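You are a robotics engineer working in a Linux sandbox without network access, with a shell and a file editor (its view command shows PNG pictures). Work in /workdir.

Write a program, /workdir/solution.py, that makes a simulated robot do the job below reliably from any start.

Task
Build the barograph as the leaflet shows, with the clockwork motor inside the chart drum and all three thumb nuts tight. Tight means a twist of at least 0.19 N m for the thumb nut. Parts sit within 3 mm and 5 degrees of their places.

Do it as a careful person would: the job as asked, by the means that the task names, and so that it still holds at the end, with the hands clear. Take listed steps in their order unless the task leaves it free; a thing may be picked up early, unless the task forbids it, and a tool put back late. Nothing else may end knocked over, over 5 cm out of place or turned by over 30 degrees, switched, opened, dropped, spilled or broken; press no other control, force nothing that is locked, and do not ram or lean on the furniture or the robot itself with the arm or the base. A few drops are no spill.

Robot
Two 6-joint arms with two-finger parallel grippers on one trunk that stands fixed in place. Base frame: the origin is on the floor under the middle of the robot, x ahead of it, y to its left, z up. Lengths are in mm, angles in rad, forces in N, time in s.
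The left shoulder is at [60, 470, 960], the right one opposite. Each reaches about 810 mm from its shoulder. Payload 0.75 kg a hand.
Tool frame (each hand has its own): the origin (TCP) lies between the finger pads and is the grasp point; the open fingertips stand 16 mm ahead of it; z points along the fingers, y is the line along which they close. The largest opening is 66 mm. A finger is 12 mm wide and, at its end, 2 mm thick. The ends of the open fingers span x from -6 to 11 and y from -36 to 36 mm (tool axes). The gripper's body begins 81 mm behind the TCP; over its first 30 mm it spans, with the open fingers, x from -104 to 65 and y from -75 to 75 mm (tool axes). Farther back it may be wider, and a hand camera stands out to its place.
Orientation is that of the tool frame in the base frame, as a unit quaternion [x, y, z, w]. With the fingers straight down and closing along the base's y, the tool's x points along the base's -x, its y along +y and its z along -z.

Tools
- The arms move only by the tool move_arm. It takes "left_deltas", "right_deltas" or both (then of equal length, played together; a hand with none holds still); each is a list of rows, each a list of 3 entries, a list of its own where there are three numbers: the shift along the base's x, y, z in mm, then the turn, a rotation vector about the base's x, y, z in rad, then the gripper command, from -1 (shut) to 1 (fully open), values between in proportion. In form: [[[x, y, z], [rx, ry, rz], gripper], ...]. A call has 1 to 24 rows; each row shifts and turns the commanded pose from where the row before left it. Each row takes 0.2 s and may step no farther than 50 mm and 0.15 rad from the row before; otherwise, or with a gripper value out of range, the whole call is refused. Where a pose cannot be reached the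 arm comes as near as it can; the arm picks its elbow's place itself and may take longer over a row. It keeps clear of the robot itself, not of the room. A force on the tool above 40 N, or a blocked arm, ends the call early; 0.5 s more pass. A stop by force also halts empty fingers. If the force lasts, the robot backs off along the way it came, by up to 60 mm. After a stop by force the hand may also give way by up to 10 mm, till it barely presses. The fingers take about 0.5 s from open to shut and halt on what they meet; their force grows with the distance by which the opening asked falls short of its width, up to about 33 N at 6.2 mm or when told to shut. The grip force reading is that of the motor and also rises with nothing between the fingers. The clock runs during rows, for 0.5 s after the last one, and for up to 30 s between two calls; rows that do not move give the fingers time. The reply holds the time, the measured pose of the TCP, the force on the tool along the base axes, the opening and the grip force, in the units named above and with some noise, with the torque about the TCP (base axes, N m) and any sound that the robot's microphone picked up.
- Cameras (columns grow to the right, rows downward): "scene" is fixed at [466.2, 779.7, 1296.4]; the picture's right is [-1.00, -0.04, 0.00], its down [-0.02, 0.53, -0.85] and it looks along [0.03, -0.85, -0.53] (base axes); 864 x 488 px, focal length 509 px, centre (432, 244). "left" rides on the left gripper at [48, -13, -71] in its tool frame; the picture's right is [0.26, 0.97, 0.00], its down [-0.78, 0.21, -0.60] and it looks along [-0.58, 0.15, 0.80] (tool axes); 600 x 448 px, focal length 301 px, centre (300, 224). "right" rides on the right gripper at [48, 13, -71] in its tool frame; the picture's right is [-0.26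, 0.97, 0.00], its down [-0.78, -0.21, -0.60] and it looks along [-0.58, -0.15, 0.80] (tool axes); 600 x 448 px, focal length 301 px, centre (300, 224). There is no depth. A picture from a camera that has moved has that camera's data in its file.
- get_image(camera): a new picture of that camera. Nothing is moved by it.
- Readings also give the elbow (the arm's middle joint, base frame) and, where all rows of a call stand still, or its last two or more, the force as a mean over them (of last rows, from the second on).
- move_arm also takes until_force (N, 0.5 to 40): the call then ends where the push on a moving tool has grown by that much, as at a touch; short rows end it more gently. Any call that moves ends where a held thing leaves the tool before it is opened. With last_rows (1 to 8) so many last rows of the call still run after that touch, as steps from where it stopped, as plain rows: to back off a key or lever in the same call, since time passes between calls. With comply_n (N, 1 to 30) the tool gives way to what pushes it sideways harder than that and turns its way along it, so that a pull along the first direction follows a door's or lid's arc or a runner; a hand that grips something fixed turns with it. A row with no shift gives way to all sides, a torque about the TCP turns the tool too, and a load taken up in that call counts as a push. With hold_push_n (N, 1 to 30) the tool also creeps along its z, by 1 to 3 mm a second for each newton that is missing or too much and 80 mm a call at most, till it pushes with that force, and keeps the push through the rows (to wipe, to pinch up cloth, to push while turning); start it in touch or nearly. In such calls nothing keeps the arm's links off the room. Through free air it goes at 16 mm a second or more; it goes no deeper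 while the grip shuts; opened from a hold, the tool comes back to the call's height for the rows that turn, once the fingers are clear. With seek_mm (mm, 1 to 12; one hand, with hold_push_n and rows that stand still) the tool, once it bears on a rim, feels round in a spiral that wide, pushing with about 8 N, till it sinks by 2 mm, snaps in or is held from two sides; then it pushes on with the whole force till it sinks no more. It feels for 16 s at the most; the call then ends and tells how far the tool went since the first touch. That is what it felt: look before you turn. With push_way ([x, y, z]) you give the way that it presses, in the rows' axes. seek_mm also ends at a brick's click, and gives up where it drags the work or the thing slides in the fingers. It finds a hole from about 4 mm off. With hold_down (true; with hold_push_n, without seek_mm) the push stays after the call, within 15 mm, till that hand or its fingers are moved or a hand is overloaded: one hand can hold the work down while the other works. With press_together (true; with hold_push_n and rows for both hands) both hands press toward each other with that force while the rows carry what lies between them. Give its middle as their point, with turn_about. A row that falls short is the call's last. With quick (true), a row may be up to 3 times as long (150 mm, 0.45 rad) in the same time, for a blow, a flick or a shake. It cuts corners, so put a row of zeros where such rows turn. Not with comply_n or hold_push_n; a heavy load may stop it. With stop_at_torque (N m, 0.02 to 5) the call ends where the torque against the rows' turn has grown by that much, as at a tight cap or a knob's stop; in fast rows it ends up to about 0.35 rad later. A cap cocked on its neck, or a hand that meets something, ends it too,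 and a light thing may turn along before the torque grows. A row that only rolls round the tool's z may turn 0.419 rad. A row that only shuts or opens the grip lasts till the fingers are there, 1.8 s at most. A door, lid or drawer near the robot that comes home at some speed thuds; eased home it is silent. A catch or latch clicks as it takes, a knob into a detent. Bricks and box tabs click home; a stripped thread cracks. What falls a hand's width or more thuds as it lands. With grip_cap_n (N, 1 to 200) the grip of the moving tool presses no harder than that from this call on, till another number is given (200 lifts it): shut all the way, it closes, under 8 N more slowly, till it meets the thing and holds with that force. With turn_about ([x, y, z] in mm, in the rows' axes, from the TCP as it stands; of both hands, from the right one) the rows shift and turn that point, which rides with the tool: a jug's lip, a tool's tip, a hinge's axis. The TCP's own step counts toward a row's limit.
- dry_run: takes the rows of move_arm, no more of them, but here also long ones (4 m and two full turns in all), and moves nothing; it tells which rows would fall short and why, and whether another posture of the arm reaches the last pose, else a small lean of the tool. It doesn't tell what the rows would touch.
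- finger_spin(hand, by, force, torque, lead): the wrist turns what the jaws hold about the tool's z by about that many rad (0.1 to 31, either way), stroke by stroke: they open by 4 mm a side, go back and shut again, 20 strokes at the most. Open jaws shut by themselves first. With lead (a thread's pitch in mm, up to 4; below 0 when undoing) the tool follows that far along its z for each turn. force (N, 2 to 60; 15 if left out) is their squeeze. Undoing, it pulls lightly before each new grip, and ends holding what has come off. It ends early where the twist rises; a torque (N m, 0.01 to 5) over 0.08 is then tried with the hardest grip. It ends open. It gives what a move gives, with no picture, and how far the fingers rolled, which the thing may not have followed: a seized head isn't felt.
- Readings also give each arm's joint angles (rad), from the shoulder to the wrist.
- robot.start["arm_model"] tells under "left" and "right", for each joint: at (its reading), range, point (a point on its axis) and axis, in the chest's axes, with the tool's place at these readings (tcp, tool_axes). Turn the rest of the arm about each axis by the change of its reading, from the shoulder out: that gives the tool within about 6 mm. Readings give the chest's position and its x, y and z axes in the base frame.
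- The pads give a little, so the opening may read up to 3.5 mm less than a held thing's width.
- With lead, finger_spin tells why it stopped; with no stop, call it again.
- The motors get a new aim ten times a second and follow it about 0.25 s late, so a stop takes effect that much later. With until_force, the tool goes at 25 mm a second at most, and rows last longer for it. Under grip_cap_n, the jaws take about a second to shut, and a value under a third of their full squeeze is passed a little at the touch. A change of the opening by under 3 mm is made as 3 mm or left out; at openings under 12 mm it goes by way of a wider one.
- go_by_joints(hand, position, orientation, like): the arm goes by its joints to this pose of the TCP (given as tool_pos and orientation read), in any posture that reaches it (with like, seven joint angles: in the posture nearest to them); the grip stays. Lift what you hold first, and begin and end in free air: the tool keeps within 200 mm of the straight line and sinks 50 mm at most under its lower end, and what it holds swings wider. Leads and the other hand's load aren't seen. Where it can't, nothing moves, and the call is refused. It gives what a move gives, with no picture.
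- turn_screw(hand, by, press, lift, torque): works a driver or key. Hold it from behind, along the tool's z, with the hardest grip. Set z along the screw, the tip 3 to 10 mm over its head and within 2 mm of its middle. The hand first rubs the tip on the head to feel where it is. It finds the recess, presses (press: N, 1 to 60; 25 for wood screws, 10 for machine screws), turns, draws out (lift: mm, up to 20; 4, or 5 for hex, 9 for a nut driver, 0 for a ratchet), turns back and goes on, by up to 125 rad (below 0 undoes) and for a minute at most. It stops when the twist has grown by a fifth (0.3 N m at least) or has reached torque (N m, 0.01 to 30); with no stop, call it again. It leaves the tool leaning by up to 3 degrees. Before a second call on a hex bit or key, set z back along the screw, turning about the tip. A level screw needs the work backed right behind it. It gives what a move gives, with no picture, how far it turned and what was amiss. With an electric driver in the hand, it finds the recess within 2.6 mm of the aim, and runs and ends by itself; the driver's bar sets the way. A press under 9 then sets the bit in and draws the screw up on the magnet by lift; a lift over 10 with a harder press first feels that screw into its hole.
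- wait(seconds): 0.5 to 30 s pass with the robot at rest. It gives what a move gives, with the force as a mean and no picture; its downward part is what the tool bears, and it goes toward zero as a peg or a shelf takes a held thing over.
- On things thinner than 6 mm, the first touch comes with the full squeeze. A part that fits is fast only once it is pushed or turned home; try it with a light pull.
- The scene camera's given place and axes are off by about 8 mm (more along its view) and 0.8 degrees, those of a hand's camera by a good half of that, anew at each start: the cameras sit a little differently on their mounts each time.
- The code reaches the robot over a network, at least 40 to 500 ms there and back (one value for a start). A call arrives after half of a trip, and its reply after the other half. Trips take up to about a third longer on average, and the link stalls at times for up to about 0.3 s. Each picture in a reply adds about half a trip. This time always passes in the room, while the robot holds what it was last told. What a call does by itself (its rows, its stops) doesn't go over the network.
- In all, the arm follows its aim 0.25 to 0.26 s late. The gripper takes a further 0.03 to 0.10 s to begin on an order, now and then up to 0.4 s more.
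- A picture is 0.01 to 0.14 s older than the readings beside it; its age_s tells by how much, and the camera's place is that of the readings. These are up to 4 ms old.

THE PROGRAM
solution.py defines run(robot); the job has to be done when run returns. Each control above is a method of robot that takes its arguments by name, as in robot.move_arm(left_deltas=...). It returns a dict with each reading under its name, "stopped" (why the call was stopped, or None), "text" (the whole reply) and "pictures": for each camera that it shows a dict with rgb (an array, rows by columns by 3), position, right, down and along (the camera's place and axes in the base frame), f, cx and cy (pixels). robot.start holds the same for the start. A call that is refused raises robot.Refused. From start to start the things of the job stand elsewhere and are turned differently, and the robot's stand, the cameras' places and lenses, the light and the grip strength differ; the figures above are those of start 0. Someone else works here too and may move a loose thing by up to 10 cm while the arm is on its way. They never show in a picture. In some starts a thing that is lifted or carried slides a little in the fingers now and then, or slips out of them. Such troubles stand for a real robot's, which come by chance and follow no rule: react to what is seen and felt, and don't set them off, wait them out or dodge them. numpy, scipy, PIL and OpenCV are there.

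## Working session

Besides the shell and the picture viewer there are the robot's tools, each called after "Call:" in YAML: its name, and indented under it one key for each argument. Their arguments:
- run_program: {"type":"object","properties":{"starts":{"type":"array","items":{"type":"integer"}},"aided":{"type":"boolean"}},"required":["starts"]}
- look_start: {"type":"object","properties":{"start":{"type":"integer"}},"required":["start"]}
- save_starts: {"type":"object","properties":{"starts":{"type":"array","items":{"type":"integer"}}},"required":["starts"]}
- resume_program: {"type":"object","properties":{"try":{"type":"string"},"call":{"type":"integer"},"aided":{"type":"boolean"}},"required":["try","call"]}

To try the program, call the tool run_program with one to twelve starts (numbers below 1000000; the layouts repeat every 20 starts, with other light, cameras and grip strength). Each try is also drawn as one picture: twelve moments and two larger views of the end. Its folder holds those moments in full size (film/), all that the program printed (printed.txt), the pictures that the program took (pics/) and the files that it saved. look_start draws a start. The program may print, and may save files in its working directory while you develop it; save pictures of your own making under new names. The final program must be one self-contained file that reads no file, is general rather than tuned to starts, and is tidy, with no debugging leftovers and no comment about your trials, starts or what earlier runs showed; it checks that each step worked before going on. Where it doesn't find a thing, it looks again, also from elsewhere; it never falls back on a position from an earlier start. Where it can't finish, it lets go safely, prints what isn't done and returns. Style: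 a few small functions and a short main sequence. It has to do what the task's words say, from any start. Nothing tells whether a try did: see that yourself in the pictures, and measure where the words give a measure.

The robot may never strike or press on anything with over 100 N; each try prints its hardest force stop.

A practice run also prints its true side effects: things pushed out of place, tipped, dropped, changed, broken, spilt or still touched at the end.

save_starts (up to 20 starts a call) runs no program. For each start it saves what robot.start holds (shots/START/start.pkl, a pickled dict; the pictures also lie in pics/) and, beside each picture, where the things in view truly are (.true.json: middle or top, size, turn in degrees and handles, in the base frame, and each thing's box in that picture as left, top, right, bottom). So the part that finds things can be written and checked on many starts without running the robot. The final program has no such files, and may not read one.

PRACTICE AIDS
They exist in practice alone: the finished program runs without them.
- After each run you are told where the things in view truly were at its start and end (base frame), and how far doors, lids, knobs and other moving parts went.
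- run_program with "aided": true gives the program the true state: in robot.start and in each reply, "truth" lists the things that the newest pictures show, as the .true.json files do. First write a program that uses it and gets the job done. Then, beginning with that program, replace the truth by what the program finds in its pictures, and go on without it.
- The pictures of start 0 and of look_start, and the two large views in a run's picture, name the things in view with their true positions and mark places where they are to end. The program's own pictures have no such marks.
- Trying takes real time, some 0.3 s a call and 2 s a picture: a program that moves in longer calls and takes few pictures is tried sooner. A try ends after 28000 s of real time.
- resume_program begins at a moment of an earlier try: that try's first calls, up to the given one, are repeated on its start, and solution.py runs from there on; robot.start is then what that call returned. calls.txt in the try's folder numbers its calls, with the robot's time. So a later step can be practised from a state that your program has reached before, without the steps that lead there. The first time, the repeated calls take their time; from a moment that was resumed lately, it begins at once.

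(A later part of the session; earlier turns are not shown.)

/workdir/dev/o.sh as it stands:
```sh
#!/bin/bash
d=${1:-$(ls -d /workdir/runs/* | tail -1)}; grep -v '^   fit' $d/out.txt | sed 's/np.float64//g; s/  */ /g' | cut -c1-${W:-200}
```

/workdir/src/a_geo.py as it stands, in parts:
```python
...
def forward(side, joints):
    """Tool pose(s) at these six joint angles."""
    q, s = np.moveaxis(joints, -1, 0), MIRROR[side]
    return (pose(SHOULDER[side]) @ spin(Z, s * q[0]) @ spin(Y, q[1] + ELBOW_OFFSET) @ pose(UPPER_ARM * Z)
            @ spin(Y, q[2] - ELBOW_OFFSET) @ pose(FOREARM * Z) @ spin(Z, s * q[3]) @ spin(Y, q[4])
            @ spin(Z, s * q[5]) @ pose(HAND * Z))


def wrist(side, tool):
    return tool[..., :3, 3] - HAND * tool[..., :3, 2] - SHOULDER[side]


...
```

Call:
resume_program:
  try: "023_start9"
  call: 85
  aided: true

```text
start 9: the program ran to its end; ended at 397 s after 116 calls; force stops 0; side effects: none; picture: runs/024_start9/film.png
truly, at the start (base frame, mm): aneroid capsule middle [459.0, 211.0, 754.0], turned -88.0 degrees; aneroid capsule middle [456.0, 281.0, 754.0], turned -88.0 degrees; aneroid capsule middle [534.0, 214.0, 754.0], turned -88.0 degrees; aneroid capsule middle [531.0, 284.0, 754.0], turned -88.0 degrees; aneroid capsule middle [529.0, 354.0, 754.0], turned -88.0 degrees; brass pillar middle [610.0, -309.0, 794.0], turned -93.0 degrees; brass pillar middle [607.0, -369.0, 794.0], turned -93.0 degrees; cross beam middle [467.0, -366.0, 760.0], turned -93.0 degrees; clockwork motor middle [639.0, 218.0, 772.0], turned -88.0 degrees; chart drum middle [635.0, 328.0, 796.0], turned -88.0 degrees; pen arm middle [533.0, -385.0, 770.0], turned -93.0 degrees; ink bottle middle [398.0,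 -432.0, 771.0], turned -93.0 degrees; thumb nut middle [406.0, -297.0, 755.0], turned -93.0 degrees; thumb nut middle [402.0, -357.0, 755.0], turned -93.0 degrees; thumb nut middle [454.0, 354.0, 755.0], turned -88.0 degrees; barograph plinth middle [542.0, -50.0, 812.0], turned -90.0 degrees
truly, at the end (base frame, mm): aneroid capsule middle [458.0, 211.0, 754.0], turned -88.0 degrees; aneroid capsule middle [456.0, 281.0, 754.0], turned -88.0 degrees; aneroid capsule middle [533.0, 214.0, 754.0], turned -88.0 degrees; aneroid capsule middle [531.0, 284.0, 754.0], turned -88.0 degrees; aneroid capsule middle [528.0, 354.0, 754.0], turned -88.0 degrees; brass pillar middle [610.0, -310.0, 794.0], turned -93.0 degrees; brass pillar middle [606.0, -369.0, 794.0], turned -93.0 degrees; cross beam middle [466.0, -366.0, 760.0], turned -93.0 degrees; chart drum middle [545.0, 52.0, 821.0], turned -114.0 degrees; pen arm middle [499.0, -70.0, 810.0], turned -90.0 degrees; ink bottle middle [397.0, -432.0, 771.0], turned -93.0 degrees; thumb nut middle [405.0, -297.0, 755.0], turned -93.0 degrees; thumb nut middle [402.0, -357.0, 755.0], turned -93.0 degrees; thumb nut middle [453.0, 354.0, 755.0], turned -88.0 degrees; barograph plinth middle [542.0, -50.0, 812.0], turned -90.0 degrees; barograph pen board middle [501.0, -378.0, 757.0], turned -93.0 degrees
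```

Call:
resume_program:
  try: "023_start0"
  call: 196
  aided: true

```text
start 0: the program ran to its end; ended at 1344 s after 457 calls; force stops 0; side effects: none; picture: runs/025_start0/film.png
truly, at the start (base frame, mm): aneroid capsule middle [478.0, 215.0, 754.0], turned -89.0 degrees; aneroid capsule middle [477.0, 285.0, 754.0], turned -89.0 degrees; aneroid capsule middle [553.0, 216.0, 754.0], turned -89.0 degrees; aneroid capsule middle [552.0, 286.0, 754.0], turned -89.0 degrees; aneroid capsule middle [552.0, 356.0, 754.0], turned -89.0 degrees; brass pillar middle [672.0, -322.0, 794.0], turned -93.0 degrees; brass pillar middle [669.0, -382.0, 794.0], turned -93.0 degrees; cross beam middle [529.0, -379.0, 760.0], turned -93.0 degrees; clockwork motor middle [658.0, 217.0, 772.0], turned -89.0 degrees; chart drum middle [657.0, 327.0, 796.0], turned -89.0 degrees; pen arm middle [595.0, -398.0, 770.0], turned -93.0 degrees; ink bottle middle [460.0, -445.0, 771.0], turned -93.0 degrees; thumb nut middle [468.0, -310.0, 755.0], turned -93.0 degrees; thumb nut middle [464.0, -370.0, 755.0], turned -93.0 degrees; thumb nut middle [477.0, 358.0, 755.0], turned -89.0 degrees; barograph plinth middle [592.0, -50.0, 812.0], turned -90.0 degrees
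truly, at the end (base frame, mm): aneroid capsule middle [509.0, -81.0, 832.0], turned -156.0 degrees; aneroid capsule middle [510.0, -81.0, 796.0], turned 144.0 degrees; aneroid capsule middle [510.0, -81.0, 820.0], turned -170.0 degrees; aneroid capsule middle [510.0, -81.0, 808.0], turned -68.0 degrees; aneroid capsule middle [510.0, -81.0, 784.0], turned -56.0 degrees; brass pillar middle [670.0, -322.0, 794.0], turned -94.0 degrees; brass pillar middle [666.0, -382.0, 794.0], turned -94.0 degrees; cross beam middle [526.0, -378.0, 760.0], turned -94.0 degrees; clockwork motor middle [658.0, 217.0, 772.0], turned -89.0 degrees; chart drum middle [657.0, 327.0, 796.0], turned -89.0 degrees; pen arm middle [592.0, -398.0, 770.0], turned -94.0 degrees; ink bottle middle [530.0, -185.0, 793.0], turned -30.0 degrees; thumb nut middle [510.0, -81.0, 845.0], turned -86.0 degrees; thumb nut middle [462.0, -369.0, 755.0], turned -94.0 degrees; thumb nut middle [477.0, 358.0, 755.0], turned -89.0 degrees; barograph plinth middle [491.0, -55.0, 812.0], turned -92.0 degrees
```

```bash
cd /workdir; W=200 dev/o.sh runs/024_start9
```

```text
== motor (3, 103) left cost 3.7 lean 22 h -25 -40 call 85
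 picked left call 97 t 180 at [636.69 214.47 832.45] F [-1.7 0.2 -6.9] M [-0.05 -0.23 -0.03] w 20.1 f 29.0 held [17.92 0. 48.75] from [639.42 214.02 748.91]
 m 2 [ 9.1 4.09 33.69] tilt [-0.1 0.03] held [17.11 -0.04 49.4 ] q [0.49, 0.5, 0.51, 0.52]
 m 3 [ 8.69 2.25 24.68] tilt [-0. 0.09] held [17.13 -0.02 49.49] q [0.5, 0.5, 0.51, 0.51]
 m 4 [ 2.99 1.93 15.81] tilt [0.05 0.06] held [17.13 -0. 49.43] q [0.51, 0.51, 0.5, 0.5]
 m 5 [1.3 2.28 8.3 ] tilt [ 0.08 -0.27] held [17.12 0.01 49.34] q [0.52, 0.52, 0.45, 0.45]
 m 6 [ 2.93 -0.87 10.36] tilt [-0.23 0.16] held [17.11 0.01 49.39] q [0.52, 0.52, 0.48, 0.48]
 m 7 [-1.87 0.15 0.42] tilt [-0.38 0.1 ] held [17.09 0.02 49.44] q [0.54, 0.54, 0.43, 0.43]
 m 8 [0.1 0.51 1.2 ] tilt [-0.22 -0.02] held [17.09 0.01 49.4 ] q [0.53, 0.53, 0.42, 0.42]
 m 9 [ 0.1 0.1 -8.52] tilt [-0.06 -0.15] held [17.17 0.01 49.36] q [0.51, 0.51, 0.44, 0.44]
 m 10 [ -0.5 0.09 -43.82] tilt [ 0.4 -0.73] held [18.03 0.06 48.82] q [0.52, 0.52, 0.43, 0.43]
 confirmed [0.51, 0.51, 0.65] [-0.22 0.06 0.59 -0.24 -0.43 -0. ] ('[ 0. 0. 57.] yaw -107.0 tilt 0;', ([542.0, -50.0, 812.0], -90.0))
CHECKPOINT 01 call 125
== drum (3, 103) left cost 3.5 lean 25 h -15 -40 call 125
 picked left call 136 t 262 at [633.48 325.62 875.84] F [-0.4 -0.7 -6.9] M [-0.01 -0.22 -0.04] w 20.6 f 29.2 held [41.76 0. 91.12] from [636.23 324. 747.56]
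 m 14 [ 7.94 4.7 33.8 ] tilt [ 0.18 -0.24] held [41.07 -0.06 89.77] q [0.41, 0.42, 0.5, 0.5]
 m 15 [ 6.95 3.8 25.01] tilt [ 0.4 -0.37] held [41.01 -0.1 89.72] q [0.42, 0.34, 0.48, 0.49]
 m 16 [ 3.97 -0.19 17.41] tilt [ 0.14 -0.21] held [41.07 -0.07 89.7 ] q [0.43, 0.43, 0.49, 0.49]
 m 17 [1.72 1.73 8.27] tilt [ 0.43 -0.35] held [41.29 -0.1 89.84] q [0.42, 0.42, 0.47, 0.47]
 m 18 [1.01 1.11 2.91] tilt [ 0.35 -0.49] held [41.26 -0.09 89.79] q [0.45, 0.45, 0.46, 0.46]
 m 19 [ 0.37 -0.24 2.88] tilt [ 0.21 -0.34] held [41.3 -0.09 89.77] q [0.45, 0.44, 0.47, 0.47]
 m 20 [ 0.34 -0.56 -3.89] tilt [ 0.63 -0.69] held [42.24 0.06 89.29] q [0.44, 0.44, 0.47, 0.47]
 m 21 [ -0.57 -0.71 -29.98] tilt [ 0.27 -0.61] held [42.39 0.07 89.13] q [0.43, 0.37, 0.42, 0.42]
 confirmed [0.38, 0.38, 0.46] [-0.93 -0.1 0.27 -0.01 -0.36 -0. ] ('[ 0. -1. 81.] yaw -114.0 tilt 0;', ([542.0, -50.0, 812.0], -90.0))
CHECKPOINT 02 call 161
== pen (-45, -105) right cost 4.8 lean 0 h 85 90 call 161
 picked right call 173 t 339 at [ 520.64 -468.4 816.28] F [-0.6 -1.2 -6.6] M [-0.02 -0.26 0.03] w 16.2 f 29.4 held [ 3.8 0. 24.43] from [ 522.29 -472.21 757.84]
 m 25 [-1.64 9.48 36.66] tilt [ 1.04 -0.26] yaw 8.3 held [ 3.79 0.74 24.61] q [0.36, 0.42, 0.45, 0.45]
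 m 26 [-1.12 8.38 23.15] tilt [-1.99 -1.14] yaw 6.3 held [ 3.67 0.01 24.22] q [0.49, 0.4, 0.45, 0.46]
 m 27 [ 1.89 4.97 18.91] tilt [-2.48 -0.26] yaw 3.9 held [ 3.64 -0.77 24.4 ] q [0.56, 0.35, 0.46, 0.46]
 m 28 [0.16 1.79 9.94] tilt [-0.78 0.18] yaw 2.0 held [ 3.68 -0.91 24.36] q [0.56, 0.43, 0.46, 0.46]
 m 29 [-1.15 1.16 4.92] tilt [-0.8 0.27] yaw 0.8 held [ 3.66 -0.99 24.41] q [0.56, 0.49, 0.47, 0.47]
 m 30 [ 0.6 -0.02 0.24] tilt [-0.87 0.09] yaw 0.1 held [ 3.41 -1.06 24.73] q [0.56, 0.37, 0.47, 0.47]
 m 31 [ 0.75 0.19 -4.5 ] tilt [-0.96 -0.13] yaw 0.0 held [ 3.5 -1.04 24.24] q [0.56, 0.38, 0.49, 0.49]
 m 32 [ 0.52 0.14 -8.42] tilt [-1.08 -0.13] yaw 0.0 held [ 3.54 -1.04 24.45] q [0.55, 0.4, 0.47, 0.47]
 m 33 [ 0.28 0.4 -9.73] tilt [-1.33 -0.16] yaw 0.0 held [ 3.65 -0.95 24.07] q [0.54, 0.39, 0.46, 0.46]
 confirmed [0.47, 0.47, 0.48] [-0.24 0.04 -0.98 0.05 -0.13 -0.08] ('[ 2. 85. 70.] yaw -90.0 tilt 0;', ([542.0, -50.0, 812.0], -90.0))
CHECKPOINT 03 call 201
real 387 s cpu 104 s calls 201 pics 35
```

```bash
cd /workdir; W=200 dev/o.sh runs/025_start0
```

```text
== capsule (20, -25) left cost 11.3 lean 48 h 75 -75 call 196
 picked left call 208 t 466 at [476.67 279.08 803.59] F [ 8.7 -7.7 -6.3] M [-0.16 -0.1 -0.15] w 49.2 f 33.0 held [11.17 0. 15.78] from [477.79 283.28 748.64]
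 m 2 [ 8.87 1.74 35.75] tilt [-0.28 0.53] held [10.86 0.14 15.74] q [0.62, 0.62, 0.61, 0.61]
 m 3 [ 7.34 0.63 24.84] tilt [-0.12 0.45] held [10.85 0.14 15.81] q [0.61, 0.61, 0.63, 0.63]
 m 4 [ 4.47 1.46 18.28] tilt [0.14 0.53] held [10.87 -0.02 15.57] q [0.55, 0.55, 0.63, 0.63]
 m 5 [1.8 0.58 7.88] tilt [-0.15 0.33] held [10.98 0.11 15.67] q [0.6, 0.6, 0.63, 0.62]
 m 6 [0.85 0.61 3.52] tilt [0.04 0.06] held [10.99 0.1 15.58] q [0.6, 0.6, 0.63, 0.63]
 m 7 [-0.4 -0.4 3.63] tilt [0.05 0.02] held [10.98 0.12 15.64] q [0.62, 0.62, 0.64, 0.64]
 m 8 [ 0.12 -0.66 -5.94] tilt [-0.13 -0.02] held [10.98 0.12 15.62] q [0.63, 0.63, 0.58, 0.58]
 m 9 [ 0.48 -0.69 -14.23] tilt [-0.07 -0.37] held [11.04 0.11 15.09] q [0.6, 0.6, 0.58, 0.58]
 m 10 [ 0.76 -0.5 -40.73] tilt [-1.21 -1.65] held [10.99 0.28 14.99] q [0.53, 0.53, 0.57, 0.57]
 confirmed [0.65, 0.65, 0.62] [-0.08 0.35 0.83 -0.25 -0.15 -0. ] ('[ 1. 0. 56.] yaw 120.0 tilt 0; [ 0. 0. 44.] yaw -80.0 tilt 0;', ([497.0, -51.0, 812.0], -90.0))
CHECKPOINT 03 call 237
== capsule (20, -25) left cost 10.9 lean 48 h -80 -75 call 237
 picked left call 248 t 558 at [552.3 289.46 799.9 ] F [10.1 -2.4 -6.2] M [ 0.08 -0.15 0.2 ] w 49.2 f 32.4 held [10.1 0. 16.74] from [553.56 283.91 749.36]
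 m 14 [11.14 0.9 36.72] tilt [-0.08 0.66] held [ 9.06 0.18 17.22] q [0.59, 0.59, 0.62, 0.62]
 m 15 [ 6.42 2.15 23.96] tilt [0.15 0.71] held [ 8.98 0.17 17.46] q [0.62, 0.62, 0.65, 0.65]
 m 16 [ 4.09 -0.59 17.95] tilt [-0.19 0.49] held [ 8.87 0.32 17.64] q [0.57, 0.57, 0.62, 0.62]
 m 17 [2.67 0.22 9.22] tilt [-0.27 0.3 ] held [ 9.02 0.23 17.52] q [0.54, 0.54, 0.6, 0.6]
 m 18 [1.36 0.44 6.25] tilt [-0.2 0.32] held [ 9.04 0.2 17.5 ] q [0.54, 0.54, 0.59, 0.6]
 m 19 [ 0.11 -0.18 3.36] tilt [-0.28 0.37] held [ 9.15 0.19 17.34] q [0.58, 0.58, 0.58, 0.58]
 m 20 [ -0.83 0.39 -10.63] tilt [0.26 0.17] held [ 9.07 0.19 17.39] q [0.64, 0.64, 0.53, 0.53]
 m 21 [ -0.3 -0.1 -32.69] tilt [0.12 0.51] held [ 9. 0.19 17.48] q [0.54, 0.54, 0.54, 0.54]
 confirmed [0.63, 0.63, 0.64] [-0.15 0.27 0.67 -0.23 -0.18 -0. ] ('[ 1. 0. 56.] yaw 120.0 tilt 0; [ 1. 0. 68.] yaw -92.0 tilt 0; [ 0. 0. 44.] yaw -80.0 tilt 0;', ([497.0, -51.0, 812.0], -90.0))
CHECKPOINT 04 call 274
== capsule (20, -25) left cost 10.6 lean 48 h 30 -75 call 274
 picked left call 285 t 639 at [551.07 211.22 801.44] F [ 7.9 -7.8 -6.6] M [-0.15 -0.03 -0.17] w 50.7 f 32.6 held [11.23 0. 16.17] from [553.6 214.42 748.44]
 m 25 [ 9.4 2.68 33.25] tilt [0.2 0.14] held [10.81 0.15 15.91] q [0.61, 0.61, 0.62, 0.62]
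 m 26 [ 7.9 1.88 22.86] tilt [-0.13 -0.29] held [10.81 0.3 16.16] q [0.57, 0.57, 0.62, 0.62]
 m 27 [ 3.8 -0.41 20.74] tilt [-0.24 0.05] held [10.86 0.15 15.9 ] q [0.54, 0.54, 0.61, 0.6]
 m 28 [ 2.29 0.66 11.54] tilt [-0.33 -0.07] held [10.95 0.15 15.88] q [0.61, 0.61, 0.63, 0.63]
 m 29 [ 0.47 -0.55 2.26] tilt [ 0.14 -0.03] held [10.93 0.15 15.84] q [0.64, 0.64, 0.59, 0.59]
 m 30 [-1.35 -1.97 4.87] tilt [-0.1 0.18] held [10.89 0.15 15.88] q [0.61, 0.61, 0.59, 0.59]
 m 31 [1.11 1.82 1.88] tilt [-0.16 0.25] held [10.91 0.13 15.86] q [0.62, 0.62, 0.59, 0.59]
 m 32 [1.04 0.81 0. ] tilt [-0.35 -0.05] held [10.95 0.15 15.76] q [0.61, 0.62, 0.57, 0.57]
 m 33 [-0.27 -1.28 4.52] tilt [-0.47 0.12] held [10.92 0.15 15.83] q [0.6, 0.6, 0.58, 0.58]
 m 34 [ 0.28 -1.07 -0.77] tilt [-0.34 0.41] held [10.92 0.14 15.84] q [0.62, 0.62, 0.59, 0.59]
 m 35 [-1.41 0.24 9.81] tilt [ 0.09 -1.05] held [10.98 0.17 15.69] q [0.59, 0.59, 0.6, 0.59]
 m 36 [ 3.29 1.21 16.53] tilt [ 0.42 -1.19] held [11.01 0.18 15.68] q [0.64, 0.64, 0.61, 0.61]
 m 37 [ 3.41 1.15 10.79] tilt [-0.38 0.13] held [10.96 0.19 15.63] q [0.57, 0.57, 0.62, 0.62]
 m 38 [1.51 1.92 6.02] tilt [-0.59 0.34] held [10.98 0.15 15.57] q [0.52, 0.52, 0.59, 0.59]
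 m 39 [-0.99 1.29 2.43] tilt [-0.47 0.24] held [11.06 0.17 15.59] q [0.54, 0.54, 0.58, 0.58]
 m 40 [-0.55 0.57 -5.54] tilt [-0.26 0.59] held [11.1 0.16 15.55] q [0.55, 0.55, 0.57, 0.57]
 m 41 [ -0.31 0.23 -33.96] tilt [-0.36 0.79] held [11. 0.17 15.64] q [0.57, 0.57, 0.56, 0.56]
 confirmed [0.63, 0.63, 0.64] [-0.21 0.24 0.44 -0.23 -0.15 0. ] ('[ 1. 0. 56.] yaw 120.0 tilt 0; [ 0. 0. 80.] yaw 166.0 tilt 0; [ 1. 0. 68.] yaw -92.0 tilt 0; [ 0. 0. 44.] yaw -80.0 tilt 0;', ([497.0,
CHECKPOINT 05 call 330
== capsule (20, -25) left cost 20.4 lean 45 h 35 -65 call 330
 picked left call 341 t 772 at [473.94 210.67 799.85] F [ 7.3 -8.2 -6.4] M [-0.2 -0.04 -0.17] w 50.5 f 33.1 held [10.56 0. 17.25] from [478.57 213.74 748.26]
 m 45 [ 8.65 1.75 34.06] tilt [-0.45 0.38] held [10.12 0.29 17.01] q [0.63, 0.63, 0.54, 0.54]
 m 46 [ 7.46 1.57 26.15] tilt [-0.56 0.16] held [10.14 0.33 16.98] q [0.65, 0.65, 0.56, 0.5]
 m 47 [ 4.03 -0.11 18.12] tilt [-0.35 0.37] held [10.19 0.26 16.87] q [0.63, 0.63, 0.58, 0.58]
 m 48 [ 4.83 0.44 13.22] tilt [-0.78 0.33] held [10.2 0.29 16.86] q [0.65, 0.65, 0.57, 0.57]
 m 49 [0.1 0.41 1.21] tilt [-0.33 -0.08] held [10.11 0.27 17.05] q [0.59, 0.59, 0.61, 0.61]
 m 50 [-0.33 0.28 2.25] tilt [-0.46 -0.07] held [10.1 0.26 17.04] q [0.62, 0.62, 0.61, 0.61]
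 m 51 [-0.09 -0.18 -9.2 ] tilt [-0.43 0.11] held [10.09 0.32 17.1 ] q [0.6, 0.6, 0.6, 0.6]
 m 52 [ -0.27 0.18 -24.94] tilt [-0.59 0.44] held [10.24 0.18 16.81] q [0.58, 0.59, 0.54, 0.54]
 confirmed [0.63, 0.63, 0.63] [-0.12 0.46 0.55 -0.28 -0.2 0. ] ('[ 0. 1. 92.] yaw 171.0 tilt 0; [ 1. 0. 56.] yaw 120.0 tilt 0; [ 0. 0. 80.] yaw 166.0 tilt 0; [ 1. 0. 68.] yaw -92.0 tilt 0; [ 0. 0. 44.
CHECKPOINT 06 call 367
== nut (20, -25) right cost 2.3 lean 12 h 5 45 call 367
 picked right call 379 t 859 at [ 462.63 -310.15 800.49] F [-0.5 -0.3 -6.2] M [ 0.12 -0.21 0.05] w 24.5 f 33.3 held [ 4.11 0. 17.66] from [ 463.04 -310.15 748.82]
 m 56 [-2.37 8.51 33.78] tilt [0.34 0.1 ] held [ 4.69 -0.12 17.82] q [0.68, 0.68, 0.6, 0.6]
 m 57 [-1.55 6.25 25.02] tilt [0.57 0.43] held [ 4.72 -0.12 17.82] q [0.69, 0.69, 0.59, 0.58]
 m 58 [-1.09 4.33 15.09] tilt [0.43 0.36] held [ 4.56 -0.15 18.01] q [0.67, 0.68, 0.56, 0.56]
 m 59 [-0.04 2.5 10.64] tilt [ 0.71 -0.01] held [ 4.52 -0.17 18.06] q [0.67, 0.67, 0.58, 0.58]
 m 60 [1.18 1.23 6.93] tilt [ 0.48 -0.15] held [ 4.62 -0.14 17.92] q [0.65, 0.65, 0.58, 0.58]
 m 61 [-0.71 -0.39 0.77] tilt [ 0.58 -0.11] held [ 4.55 -0.15 18.03] q [0.64, 0.63, 0.59, 0.6]
 m 62 [ 0.54 -0.08 2.75] tilt [0.44 0.01] held [ 4.5 -0.17 18.08] q [0.66, 0.66, 0.61, 0.61]
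 m 63 [ 0.25 -0.52 -7.08] tilt [0.67 0.16] held [ 4.6 -0.12 17.98] q [0.63, 0.63, 0.62, 0.62]
 confirmed [0.55, 0.55, 0.57] [-0.06 -0.01 -0.35 0.01 0.04 0. ] ('[ 1. 0. 111.] yaw -54.0 tilt 0;', ([497.0, -51.0, 812.0], -90.0))
 stroke [-0.08 -0.09] err [-0.47 0.38 -0.15] bias [ 0.19 -0.27 2.62] nut z 104.9 lean 10 [(104.0, -54.0)]
 stroke [-0.09 -0.1 ] err [-0.78 0.37 -0.27] bias [0.14 0.07 2.5 ] nut z 104.9 lean 10 [(104.0, -54.0)]
 stroke [-0.09 -0.07] err [-0.45 0.26 -0.28] bias [0.41 0.11 2.48] nut z 104.9 lean 10 [(104.0, -54.0)]
 stroke [-0.07 -0.1 ] err [-0.81 0.67 -0.06] bias [0.57 0.2 2.58] nut z 104.1 lean 10 [(103.0, 38.0)]
 stroke [-0.1 -0.08] err [-0.17 1.16 -1.34] bias [0.9 0.31 2.3 ] nut z 104.1 lean 10 [(103.0, 38.0)]
 stroke [-0.08 -0.09] err [-0.9 0.78 -0.23] bias [1.36 0.72 2.38] nut z 104.1 lean 10 [(103.0, 38.0)]
 stroke [-0.09 -0.11] err [ 0.2 0.57 -0.24] bias [1.32 0.46 2.45] nut z 103.6 lean 10 [(102.0, 131.0)]
 stroke [-0.09 -0.08] err [-0.64 0.34 -0.3 ] bias [1.57 0.46 2.38] nut z 103.6 lean 10 [(102.0, 131.0)]
 stroke [-0.07 -0.08] err [-1.04 0.35 -0.57] bias [1.79 0.55 2.45] nut z 103.6 lean 10 [(102.0, 131.0)]
 stroke [-0.06 -0.1 ] err [-1.22 0.44 -0.11] bias [1.78 0.53 2.45] nut z 102.3 lean 10 [(102.0, -139.0)]
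 stroke [-0.1 -0.1] err [-0.15 0.23 -0.03] bias [2.32 0.5 2.16] nut z 102.3 lean 10 [(102.0, -139.0)]
 stroke [-0.1 -0.1] err [ 0.52 0.97 -2.25] bias [2.83 0.51 2.44] nut z 102.3 lean 10 [(102.0, -139.0)]
 stroke [-0.09 -0.08] err [ 0.12 1.1 -1.66] bias [2.49 0.15 2.85] nut z 102.1 lean 10 [(101.0, -49.0)]
 stroke [-0.08 -0.1 ] err [-1.15 0.73 0.64] bias [2.93 0.28 2.88] nut z 102.1 lean 10 [(101.0, -49.0)]
 stroke [-0.06 -0.09] err [-0.83 0.77 -0.72] bias [3.37 0.37 2.88] nut z 102.1 lean 10 [(101.0, -49.0)]
 stroke [-0.06 -0.11] err [0.65 0.38 0.03] bias [3.36 0.25 2.79] nut z 101.2 lean 10 [(100.0, 41.0)]
 stroke [-0.09 -0.1 ] err [-0.9 0.55 -0.59] bias [3.48 0.38 2.82] nut z 101.2 lean 10 [(100.0, 41.0)]
 stroke [-0.07 -0.03] err [-1.14 0.67 -0.08] bias [3.6 0.63 2.87] nut z 101.2 lean 10 [(100.0, 41.0)]
 stroke [-0.08 -0.1 ] err [-0.39 1.07 -0.57] bias [3.62 0.37 2.92] nut z 100.8 lean 10 [(99.0, 131.0)]
 stroke [-0.08 -0.09] err [-0.85 1.12 -0.72] bias [4.11 0.39 2.92] nut z 100.8 lean 10 [(99.0, 131.0)]
 stroke [-0.04 -0.09] err [-1.36 0.67 -0.58] bias [4.29 0.5 2.54] nut z 100.8 lean 10 [(99.0, 131.0)]
 stroke [-0.09 -0.07] err [-1.32 0.68 -0.6 ] bias [4.05 0.81 2.72] nut z 99.9 lean 10 [(99.0, -139.0)]
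 stroke [-0.07 -0.08] err [-1.08 -0.16 -0.93] bias [4.35 0.45 2.97] nut z 99.9 lean 10 [(99.0, -139.0)]
 stroke [-0.15 -0.21] err [-1.07 0.64 0.45] bias [4.59 0.28 3.09] nut z 99.9 lean 10 [(99.0, -139.0)]
 stroke [-0.26 -0.37] err [-1.93 1.33 0.81] bias [ 4.87 -0.12 2.69] nut z 99.3 lean 10 [(98.0, -48.0)]
 stroke [-0.25 -0.38] err [-2.84 1.39 -0.62] bias [5.09 0.07 3. ] nut z 99.3 lean 10 [(98.0, -48.0)]
 stroke [-0.28 -0.38] err [-1.81 0.28 -0.25] bias [5.15 0.06 3.13] nut z 99.3 lean 10 [(98.0, -48.0)]
 stroke [-0.28 -0.34] err [-1.98 1.4 0.19] bias [5.31 0.11 3.31] nut z 99.0 lean 10 [(98.0, -78.0)]
 stroke [-0.29 -0.35] err [-2.26 0.48 0.1 ] bias [5.73 0.17 3.42] nut z 99.0 lean 10 [(98.0, -78.0)]
 stroke [-0.28 -0.3 ] err [-1.18 0.69 -0.01] bias [6.19 0.38 3.38] nut z 99.0 lean 10 [(98.0, -78.0)]
 stroke [-0.31 -0.26] err [-2.16 1.23 -0.13] bias [5.83 0.12 3.24] nut z 98.8 lean 10 [(98.0, -79.0)]
 stroke [-0.34 -0.26] err [-1.16 -0.03 -0.19] bias [6.39 0.25 3.3 ] nut z 98.8 lean 10 [(98.0, -79.0)]
 stroke [-0.31 -0.26] err [-2.32 0.83 -0.61] bias [6.77 0.55 3.52] nut z 98.8 lean 10 [(98.0, -79.0)]
 stroke [-0.26 -0.24] err [-1.45 0.18 -0.25] bias [7. 0.47 3.6 ] nut z 98.7 lean 10 [(98.0, -81.0)]
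 stroke [-0.3 -0.23] err [-2. 0.32 0.65] bias [7.16 0.41 3.39] nut z 98.7 lean 10 [(98.0, -81.0)]
 stroke [-0.41 -0.18] err [-0.56 0.12 -0.61] bias [7.53 0.2 3.59] nut z 98.7 lean 10 [(98.0, -81.0)]
 stroke [-0.33 -0.16] err [-2.73 0.44 -0.33] bias [7.41 0.11 3.71] nut z 98.8 lean 10 [(98.0, -82.0)]
 stroke [-0.34 -0.12] err [-1.03 1.29 0.11] bias [8.07 0.29 3.59] nut z 98.8 lean 10 [(98.0, -82.0)]
 stroke [-0.38 -0.2 ] err [-1.38 1.46 -0.12] bias [8.41 0.12 3.85] nut z 98.8 lean 10 [(98.0, -82.0)]
 stroke [-0.27 -0.21] err [-2.67 0.69 -0.36] bias [ 8.58 -0.24 3.98] nut z 99.2 lean 10 [(98.0, -84.0)]
 stroke [-0.36 -0.2 ] err [-1.49 1.25 0.24] bias [ 8.82 -0.01 3.97] nut z 99.2 lean 10 [(98.0, -84.0)]
 stroke [-0.37 -0.22] err [-1.09 1.34 0.52] bias [ 8.88 -0.05 3.85] nut z 99.2 lean 10 [(98.0, -84.0)]
 stroke [-0.4 -0.24] err [-1.12 1.03 -0.7 ] bias [ 9.43 -0.11 3.94] nut z 99.5 lean 10 [(98.0, -85.0)]
 stroke [-0.42 -0.17] err [-1.52 0.36 -0.76] bias [ 9.63 -0.19 4.21] nut z 99.5 lean 10 [(98.0, -85.0)]
 stroke [-0.41 -0.18] err [-1.84 0.14 -0.68] bias [10.02 -0.21 4.1 ] nut z 99.5 lean 10 [(98.0, -85.0)]
Traceback (most recent call last):
 File "solution.py", line 930, in tighten
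 Wrench(self.nearer_arm(nut.pose[:3, 3]), nut, seat.height).work()
 ~~~~~~~~~~~~~~~~~~~~~~~~~~~~~~~~~~~~~~~~~~~~~~~~~~~~~~~~~~~~~~~^^
 File "solution.py", line 999, in work
 raise Trouble('the nut does not get tight')
<run_path>.Trouble: the nut does not get tight

During handling of the above exception, another exception occurred:

Traceback (most recent call last):
 File "solution.py", line 1117, in run
 try: main(Spy(robot))
 ~~~~^^^^^^^^^^^^
 File "solution.py", line 1133, in main
 for s in (seats[:-3] if b.cp['done'] else RECORDER): b.build(s)
 ~~~~~~~^^^
 File "solution.py", line 1079, in g
 out = f(self, *a, **k)
 File "solution.py", line 908, in build
 self.tighten(part, seat)
 ~~~~~~~~~~~~^^^^^^^^^^^^
 File "solution.py", line 933, in tighten
 self.recover(trouble)
 ~~~~~~~~~~~~^^^^^^^^^
 File "solution.py", line 1113, in rec
 def rec(self, trouble): raise RuntimeError(trouble)
 ^^^^^^^^^^^^^^^^^^^^^^^^^^^
RuntimeError: the nut does not get tight
real 1627 s cpu 221 s calls 653 pics 83
```

View /workdir/runs/024_start9/film.png

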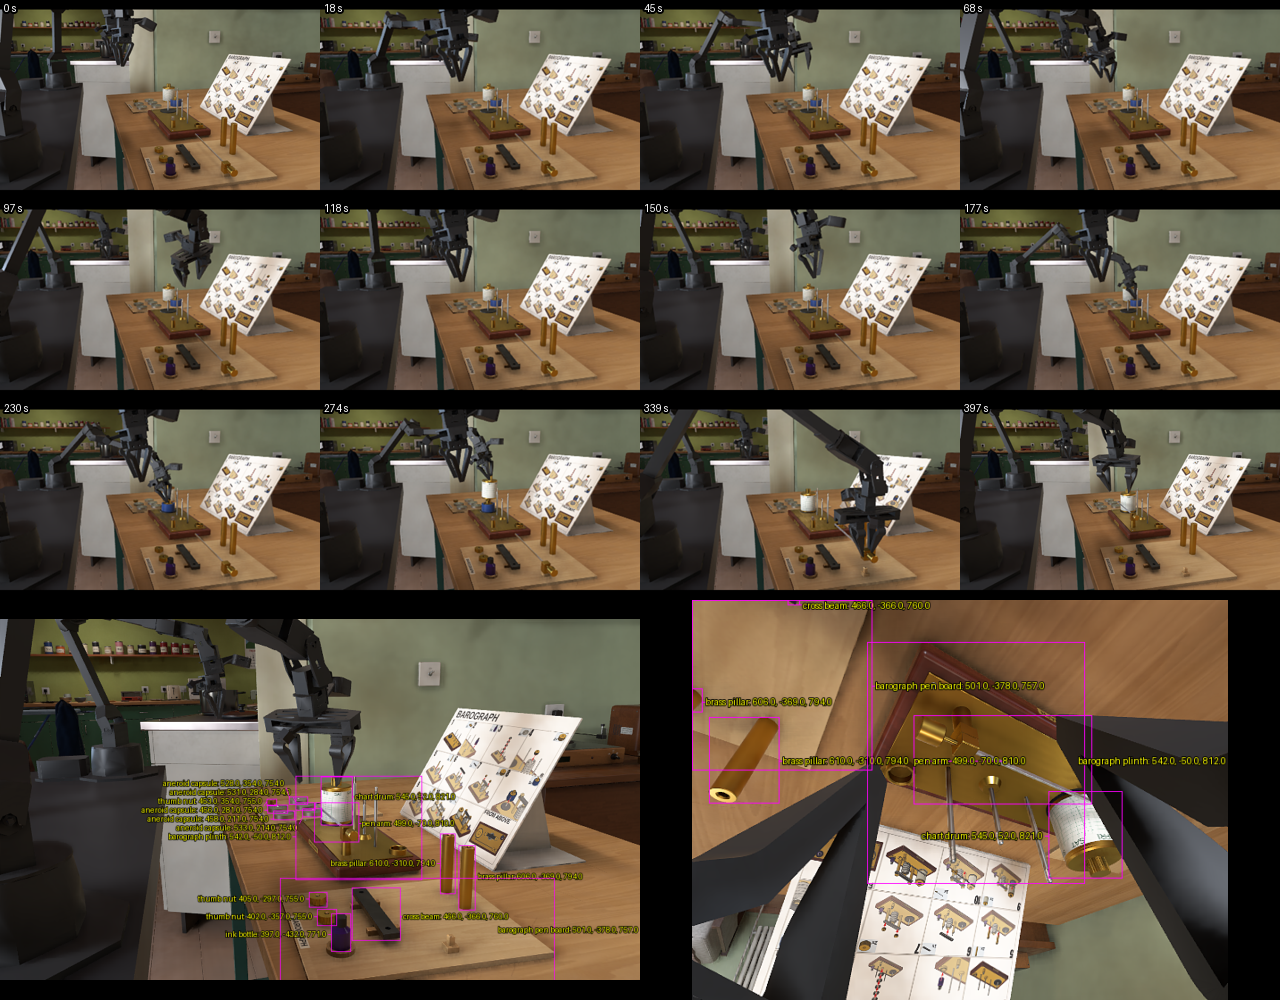

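```bash
cd /workdir; cat > dev/t.py <<'E'
from lib import *
for run in ('025_start0','024_start9'):
    J=pickle.load(open('/workdir/runs/'+run+'/joints.pkl','rb')); last={}
    n=0
    for j in J:
        p=last.get(j['side']); last[j['side']]=j
        if p is None or 'stroke' in j['who'] or 'turn_to' in j['who']: continue
        if j['who'][1] in('shift','go') and ('steer' in j['who'] or 'enter' in j['who']):
            n+=1
            if n>48: break
            r=norm(wrist(j['side'],forward(j['side'],j['joints']))[:2])
            print(j['call'],j['who'][1][:2],'%2d'%j['rows'],'r%3d'%r,' | '.join('%s%6.1f %6.1f L%5.1f'%('^' if u else 'v',1e3*w,1e3*d,1e3*l) for u,w,d,l in list(zip(j['rising'],j['want']-p['want'],j['joints']-p['joints'],j['joints']-j['aim']))[:5]))
E
python3 dev/t.py
```

```text
209 go  6 r501 v  -0.8    0.1 L  2.1 | v-207.5 -209.1 L 38.4 | v -42.1  -44.0 L 20.6 | ^  10.7   16.0 L  5.1 | ^ 179.1  184.9 L -8.9
211 go 35 r584 v  29.8   31.3 L  3.6 | ^ 372.8  382.6 L  7.8 | v-698.9 -703.4 L 16.1 | ^1268.3 1255.6 L -7.6 | ^-767.2 -756.5 L  1.8
212 go  2 r584 v  -0.0   -1.0 L  2.7 | ^  11.7    6.3 L  2.4 | ^  12.5   21.5 L 11.1 | ^  11.5   17.6 L -1.4 | v -20.6  -31.2 L -0.8
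214 sh  5 r583 ^   3.1    5.0 L  0.6 | ^  -0.2    2.5 L  5.1 | ^  33.0   31.0 L  9.2 | ^  14.6    7.3 L -8.7 | v -29.3  -33.3 L -4.8
216 sh  5 r581 ^   3.5    1.8 L -1.1 | v  -8.2   -7.9 L 52.9 | ^  42.4   37.9 L  4.7 | ^  16.5   17.5 L -7.8 | v -30.4  -24.1 L  1.5
218 sh  5 r579 ^   3.9    3.7 L -1.3 | ^   3.4   -2.8 L -0.9 | ^  21.3   42.3 L 25.7 | ^  12.0   24.0 L  4.2 | v -22.6  -37.2 L-13.1
220 sh  3 r579 ^   1.5    1.1 L -1.6 | ^   0.9    6.2 L  4.4 | ^   6.3   -1.1 L 18.4 | ^   3.4   -2.1 L -1.3 | v  -6.7    1.7 L -4.7
222 sh  2 r579 ^   1.8    1.9 L -1.5 | ^   0.6   -0.6 L  3.3 | ^   4.0    1.3 L 15.7 | ^   1.7    3.0 L  0.1 | v  -4.8   -0.5 L -0.5
224 sh  9 r580 ^   0.0    0.0 L -1.5 | ^  14.2   17.3 L  6.4 | ^  11.6   -1.5 L  2.6 | ^  16.9    8.2 L -8.6 | v -21.0  -12.3 L  8.2
249 go  7 r470 v  -1.4   -2.8 L -0.8 | v-219.3 -223.8 L 47.5 | v -51.3  -50.0 L  9.9 | v-149.5 -153.6 L -5.4 | ^ 150.2  150.0 L -1.0
250 go 17 r584 ^ 673.2  673.2 L -4.8 | ^ 478.8  475.6 L  6.9 | v-890.1 -878.6 L 21.3 | v-387.3 -379.2 L  2.7 | ^-241.7 -241.1 L -0.4
251 go  2 r586 ^   0.0    1.2 L -3.6 | ^  15.1   19.5 L 11.3 | v   7.7   -8.4 L  5.2 | ^  10.8    8.6 L -3.6 | v -19.4  -18.2 L  8.9
253 sh  6 r582 ^   4.7    3.3 L -5.0 | v -14.9  -19.4 L 54.3 | ^  65.1   81.2 L  7.3 | ^  22.8   31.9 L  5.6 | v -44.8  -51.9 L  1.7
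255 sh  4 r582 ^   4.3    7.1 L -2.2 | ^   3.1    5.5 L  9.2 | ^  17.4    7.2 L -2.9 | ^   8.6   -3.6 L -6.7 | v -19.4  -14.4 L  6.8
257 sh  5 r580 ^   0.9    1.9 L -1.2 | v  -3.9   -2.1 L 58.3 | ^  34.5   33.2 L -4.3 | ^  17.9   15.9 L -8.7 | v -25.8  -27.7 L  4.9
259 sh  3 r579 ^   2.0    1.0 L -2.2 | v  -2.7   -3.7 L 57.2 | ^  17.9   18.5 L -3.6 | ^   8.3    8.0 L -9.0 | v -13.6  -13.1 L  5.3
261 sh  3 r578 ^   2.2    1.7 L -2.7 | v   1.2   -0.9 L 55.1 | ^  12.1   13.2 L -2.6 | ^   7.3   11.5 L -4.9 | v -12.1  -14.6 L  2.8
263 sh  9 r578 ^   0.0    0.4 L -2.4 | ^  14.7   17.7 L 10.8 | ^   9.8    9.1 L -3.3 | ^  17.1   12.0 L-10.0 | v -19.7  -15.4 L  7.2
286 go  7 r492 v  -1.1   -0.4 L  1.6 | v-204.8 -209.9 L 47.5 | v -55.7  -47.4 L 15.4 | ^ 144.9  148.8 L  5.2 | ^ 140.0  139.3 L -9.0
288 go 25 r585 v  11.3   11.1 L  1.4 | ^ 407.0  413.1 L 14.2 | v-761.4 -770.7 L  6.1 | ^1467.3 1453.5 L -8.6 | ^-227.0 -212.6 L  5.4
289 go  2 r587 v   0.0   -0.4 L  1.0 | ^  23.1   23.5 L 14.6 | v  -8.8   -8.1 L  6.8 | ^   6.7    9.4 L -5.9 | v -12.2  -12.4 L 13.2
291 sh  5 r586 ^   4.9    4.3 L -3.6 | ^  -0.9   -2.9 L 12.6 | ^  26.0   38.0 L  4.8 | ^   9.0    8.8 L -6.1 | v -23.8  -32.7 L  4.4
293 sh  4 r584 ^   5.7    8.0 L -1.3 | v  -8.1   -9.3 L 59.2 | ^  35.7   27.7 L -3.2 | ^  10.5    4.8 L-11.8 | v -26.2  -23.7 L  6.9
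295 sh  6 r581 ^   0.8    1.4 L -0.6 | v  -0.5   -9.1 L 50.4 | ^  37.2   49.2 L  8.8 | ^  20.3   20.1 L-12.0 | v -31.0  -38.1 L -0.2
297 sh  4 r582 ^   2.1    0.2 L -2.6 | ^   2.9   12.9 L 12.9 | ^  14.7    5.5 L -0.3 | ^   9.2   18.1 L -3.1 | v -15.7   -8.0 L  7.5
299 sh  2 r581 ^  -0.1    4.1 L  1.6 | v  -4.2   -7.5 L 57.0 | ^   9.2    9.0 L -0.5 | ^   3.2    2.8 L -3.6 | v  -4.0   -6.7 L  4.9
301 sh  3 r580 v  -4.1   -6.7 L  3.0 | v   1.0   -2.1 L 53.8 | ^   7.7   15.7 L  7.5 | ^   8.5   12.2 L  0.1 | v  -4.9   -9.6 L  0.2
303 sh  3 r581 ^   3.6    2.8 L -1.8 | ^   2.7    6.4 L 10.1 | v  -5.7   -9.7 L 17.5 | v  -4.5  -13.5 L -4.8 | v   0.4    0.2 L -0.0
305 sh  3 r581 ^   2.2    3.6 L -0.4 | v  -3.5   -4.7 L 56.3 | v   0.2   -4.5 L 12.9 | v  -3.7   -3.7 L -4.8 | ^   1.5    4.5 L -5.0
307 sh 10 r581 ^  -0.0   -2.5 L -2.9 | ^  15.4    5.9 L -0.7 | ^  12.1    9.1 L -4.1 | ^  18.2   16.9 L-10.1 | v -22.5  -13.3 L 12.2
309 sh  7 r580 ^  -0.0    1.3 L -1.6 | v -23.7  -16.1 L 54.4 | v -21.1   -8.5 L 22.5 | v -28.9  -22.7 L  0.1 | ^  36.7   28.0 L -4.5
311 sh  5 r584 v  -8.2   -6.6 L  4.0 | ^  12.5   14.7 L  9.3 | v -48.8  -54.2 L 17.0 | v -15.3  -19.6 L -4.2 | ^  34.7   39.6 L  0.4
313 sh  4 r580 v  -1.5   -1.1 L  4.4 | v -16.3  -15.4 L 57.5 | ^  65.4   61.3 L -1.1 | ^  54.5   46.4 L-16.3 | v -54.6  -57.3 L  5.8
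315 sh  4 r577 ^   3.2    0.4 L -2.4 | v  -5.2   -8.9 L 53.7 | ^  28.3   37.2 L  7.8 | ^  13.6   24.2 L -5.7 | v -20.3  -27.2 L -1.1
317 sh  3 r576 ^   3.3    4.3 L -1.4 | v   1.4   -3.0 L 49.2 | ^  10.9   18.2 L 15.1 | ^   6.5    7.2 L -5.1 | v -11.7  -14.9 L -4.3
319 sh  8 r577 ^   0.0   -2.4 L -3.8 | ^  13.7   15.9 L  4.4 | ^   8.7   -0.9 L  5.5 | ^  16.9   27.3 L  5.3 | v -17.6  -10.1 L  3.3
342 go  7 r451 ^   1.7    1.2 L -0.8 | v-225.2 -238.4 L 37.3 | v -60.2  -51.7 L 16.6 | ^ 129.3  132.7 L  2.7 | ^ 170.1  176.1 L -0.8
343 go 24 r580 v -55.4  -55.0 L  3.5 | ^ 505.1  512.8 L  9.1 | v-924.9 -927.5 L 14.1 | ^1211.7 1201.7 L -7.3 | ^-380.6 -375.5 L  4.2
344 go  2 r580 v  -0.0   -0.1 L  3.4 | ^   6.3    3.4 L  6.1 | ^  24.7   35.0 L 10.4 | ^  11.0   18.1 L -0.2 | v -29.1  -45.2 L -3.9
346 sh  5 r579 ^   2.9    1.9 L -1.7 | ^   1.0    3.9 L  9.1 | ^  25.1   17.5 L  2.8 | ^   7.4    3.4 L -4.2 | v -25.5  -18.4 L  3.2
348 sh  5 r577 ^   5.0    4.6 L -2.0 | v  -1.7   -4.0 L 53.9 | ^  34.2   36.1 L  4.7 | ^   8.8   16.8 L  3.8 | v -32.1  -32.6 L  2.7
350 sh  5 r577 ^   1.6    1.0 L -2.6 | v  -0.9    1.3 L 56.1 | ^  29.3   15.1 L -9.5 | ^  11.3   -2.2 L -9.8 | v -26.9  -20.9 L  8.7
352 sh  5 r574 ^   5.1    6.3 L -1.4 | v  -4.9   -3.1 L 57.7 | ^  35.9   44.7 L -0.6 | ^  10.2   10.3 L -9.7 | v -30.6  -35.5 L  3.8
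354 sh  2 r574 ^   0.6    0.3 L -1.8 | v   0.3   -1.5 L 55.9 | v  -3.3   -0.7 L 15.9 | v  -2.2    0.4 L -3.1 | ^   2.5    2.3 L -4.4
356 sh  8 r574 ^   0.0   -0.1 L -1.9 | ^  12.7   15.8 L 12.2 | ^  10.1    9.5 L  1.3 | ^  12.1   15.0 L -4.2 | v -21.1  -25.8 L -1.1
380 go  7 r393 ^  -1.2   -0.6 L -2.6 | v-214.4 -218.3 L 38.7 | v-123.6 -119.0 L 15.8 | ^  40.3   43.7 L  4.9 | ^ 342.7  340.4 L -4.3
381 go 12 r565 ^ 309.8  307.8 L -4.6 | ^ 638.8  635.5 L  4.7 | v-1078.0 -1073.4 L 20.4 | ^  98.0   93.3 L  0.2 | ^ 420.5  422.2 L -2.6
382 go  2 r565 ^   0.0    2.4 L -2.1 | ^   1.1    2.9 L  6.5 | ^  33.2   29.2 L  2.4 | v   0.1   -2.4 L  1.7 | v -34.3  -37.8 L  1.9
98 go  7 r559 ^  -0.8    0.1 L -1.9 | v -77.1  -64.0 L 68.0 | v-237.3 -264.4 L -2.7 | v   0.5   -3.4 L  0.9 | ^ 325.2  342.3 L  8.6
99 go  9 r565 ^ 286.0  288.8 L  1.0 | ^  60.8   44.3 L  6.1 | v-111.1  -84.3 L 24.1 | v -11.8  -15.5 L -2.8 | ^  39.4   26.9 L -3.9
100 go  4 r567 v  -0.0   -2.0 L  3.0 | ^  16.7   13.4 L  2.8 | ^ 114.2  116.4 L 12.2 | ^  -0.0    3.4 L -3.4 | v-131.0 -132.0 L  3.1
102 sh  5 r569 ^   5.3    3.3 L -3.0 | ^  -1.2   11.4 L 15.3 | ^  27.9    7.1 L -8.6 | v  -2.3   -0.9 L  2.0 | v -26.8  -16.8 L 13.1
104 sh  5 r565 ^   6.3    6.2 L -3.1 | v -12.7  -17.2 L 56.9 | ^  49.8   63.9 L  5.4 | v  -2.8   -2.1 L  2.8 | v -37.1  -46.7 L  3.4
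106 sh  4 r565 ^   2.5    1.3 L -4.3 | ^   4.8    4.0 L 10.0 | ^  10.4   16.8 L 11.9 | v  -1.1   -0.6 L  3.3 | v -15.2  -14.2 L  4.3
108 sh  3 r566 ^   3.0    2.8 L -4.5 | ^   7.6    4.1 L  6.5 | v  -5.0  -12.0 L 18.8 | v  -1.3   -2.4 L  2.3 | v  -2.6   -2.4 L  4.5
110 sh  5 r561 ^   2.2    3.4 L -3.3 | v  -8.4  -12.9 L 48.0 | ^  44.1   58.9 L 19.6 | v  -1.2   -1.1 L  2.3 | v -35.7  -46.1 L -5.9
112 sh  3 r563 v  -2.0   -1.9 L  0.8 | ^   6.7    8.7 L  4.0 | v -18.0  -20.9 L 30.8 | v   0.9   -0.4 L  1.0 | ^  11.3   14.9 L-10.4
114 sh  8 r564 v   0.0    0.0 L  0.9 | ^   8.0   11.7 L  7.7 | ^  15.9    9.0 L  9.8 | v  -0.1    1.2 L  2.3 | v -23.9  -17.1 L  4.4
137 go  7 r510 v  -1.9   -0.7 L  1.3 | v -84.3  -83.9 L 52.5 | v-255.2 -264.7 L 13.9 | v  -3.8   -5.9 L -2.4 | ^ 349.0  359.1 L -0.2
138 go 13 r550 ^ 454.5  454.9 L -2.4 | ^ 224.4  228.1 L 15.1 | v-395.9 -405.7 L  4.2 | ^  -5.7   -1.8 L -2.6 | ^ 161.9  171.6 L  9.4
139 go  6 r563 ^  -0.0    1.3 L -1.0 | ^  50.8   51.7 L 16.0 | ^  99.4  100.1 L -9.2 | ^  -0.0    0.5 L -2.1 | v-150.2 -151.7 L 15.9
141 sh  5 r564 ^   4.9    0.7 L -5.2 | ^   3.6    4.9 L 17.3 | ^  19.2   22.0 L -6.4 | v  -2.3    3.6 L  7.9 | v -22.8  -23.5 L 15.2
143 sh  5 r562 ^   6.5    9.5 L -2.2 | v  -2.5   -6.7 L 58.9 | ^  31.3   39.5 L  1.8 | v  -3.1   -6.2 L  4.8 | v -28.8  -38.7 L  5.2
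145 sh  5 r560 ^   0.8    0.5 L -2.5 | v  -8.9   -8.7 L 59.0 | ^  41.4   44.3 L  4.6 | v  -0.5   -1.5 L  3.8 | v -32.5  -32.8 L  5.0
147 sh  3 r560 ^   2.8    2.5 L -2.8 | ^   3.0   -1.0 L  9.2 | ^   3.5   21.6 L 22.6 | v  -1.4   -2.9 L  2.3 | v  -6.6  -20.4 L -8.8
149 sh  2 r560 ^   2.7    2.2 L -3.3 | ^   0.1   -0.1 L  9.0 | ^   2.8    0.1 L 20.0 | v  -1.3    0.5 L  4.1 | v  -2.9   -2.5 L -8.5
151 sh  9 r559 ^   0.0    0.1 L -3.2 | ^   5.6    2.5 L  6.0 | ^  26.0   20.7 L 14.7 | v  -0.2    0.2 L  4.4 | v -31.6  -29.5 L -6.3
174 go  6 r461 v  -1.9    1.5 L  3.5 | v-154.3 -148.8 L 48.5 | v-129.9 -134.3 L 12.9 | ^   4.1   -2.1 L -3.5 | ^ 283.9  284.9 L -8.2
175 go 15 r541 ^ 644.1  639.0 L -5.5 | ^ 317.6  304.2 L -1.9 | v-544.6 -528.1 L 29.4 | v  -4.1   -4.6 L  0.0 | ^ 227.3  223.3 L-12.2
176 go  5 r543 ^   0.0    1.7 L -3.8 | ^  36.5   45.0 L  6.6 | ^ 115.8   99.4 L -1.0 | ^  -0.0    1.1 L -2.9 | v-152.4 -142.0 L  6.1
178 sh  6 r542 v  -5.1   -2.7 L  2.7 | ^   8.8   12.3 L 10.1 | ^  20.3   24.8 L  3.6 | ^   0.0    1.6 L -1.3 | v -29.0  -36.5 L -1.4
180 sh  5 r550 v  -9.5  -10.0 L  2.1 | ^  38.6   38.2 L  9.8 | v -50.4  -57.4 L 10.5 | ^   5.9    5.1 L -2.1 | ^  51.4   56.5 L -4.3
182 sh  5 r555 v -11.4  -11.8 L  1.8 | ^  33.7   34.6 L 10.6 | v -31.5  -33.4 L  8.6 | ^  23.5   21.7 L -3.8 | ^  35.1   36.2 L -3.2
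184 sh  3 r555 v  -1.5   -1.9 L  1.4 | ^   1.9    2.4 L 11.1 | ^  11.7   12.8 L -4.3 | ^   1.5    4.3 L -1.0 | v -14.1  -12.7 L  6.2
186 sh  3 r555 v  -3.4   -2.6 L  2.2 | ^   4.4    6.5 L 13.2 | ^   1.7    2.4 L -3.6 | ^   0.8   -1.7 L -3.6 | v  -6.4   -9.2 L  3.4
188 sh  7 r554 v   0.0    0.4 L  2.6 | ^  10.1    4.0 L  7.1 | ^   9.1   10.1 L -2.6 | ^   0.1    0.6 L -3.2 | v -19.2  -18.1 L  4.5
```

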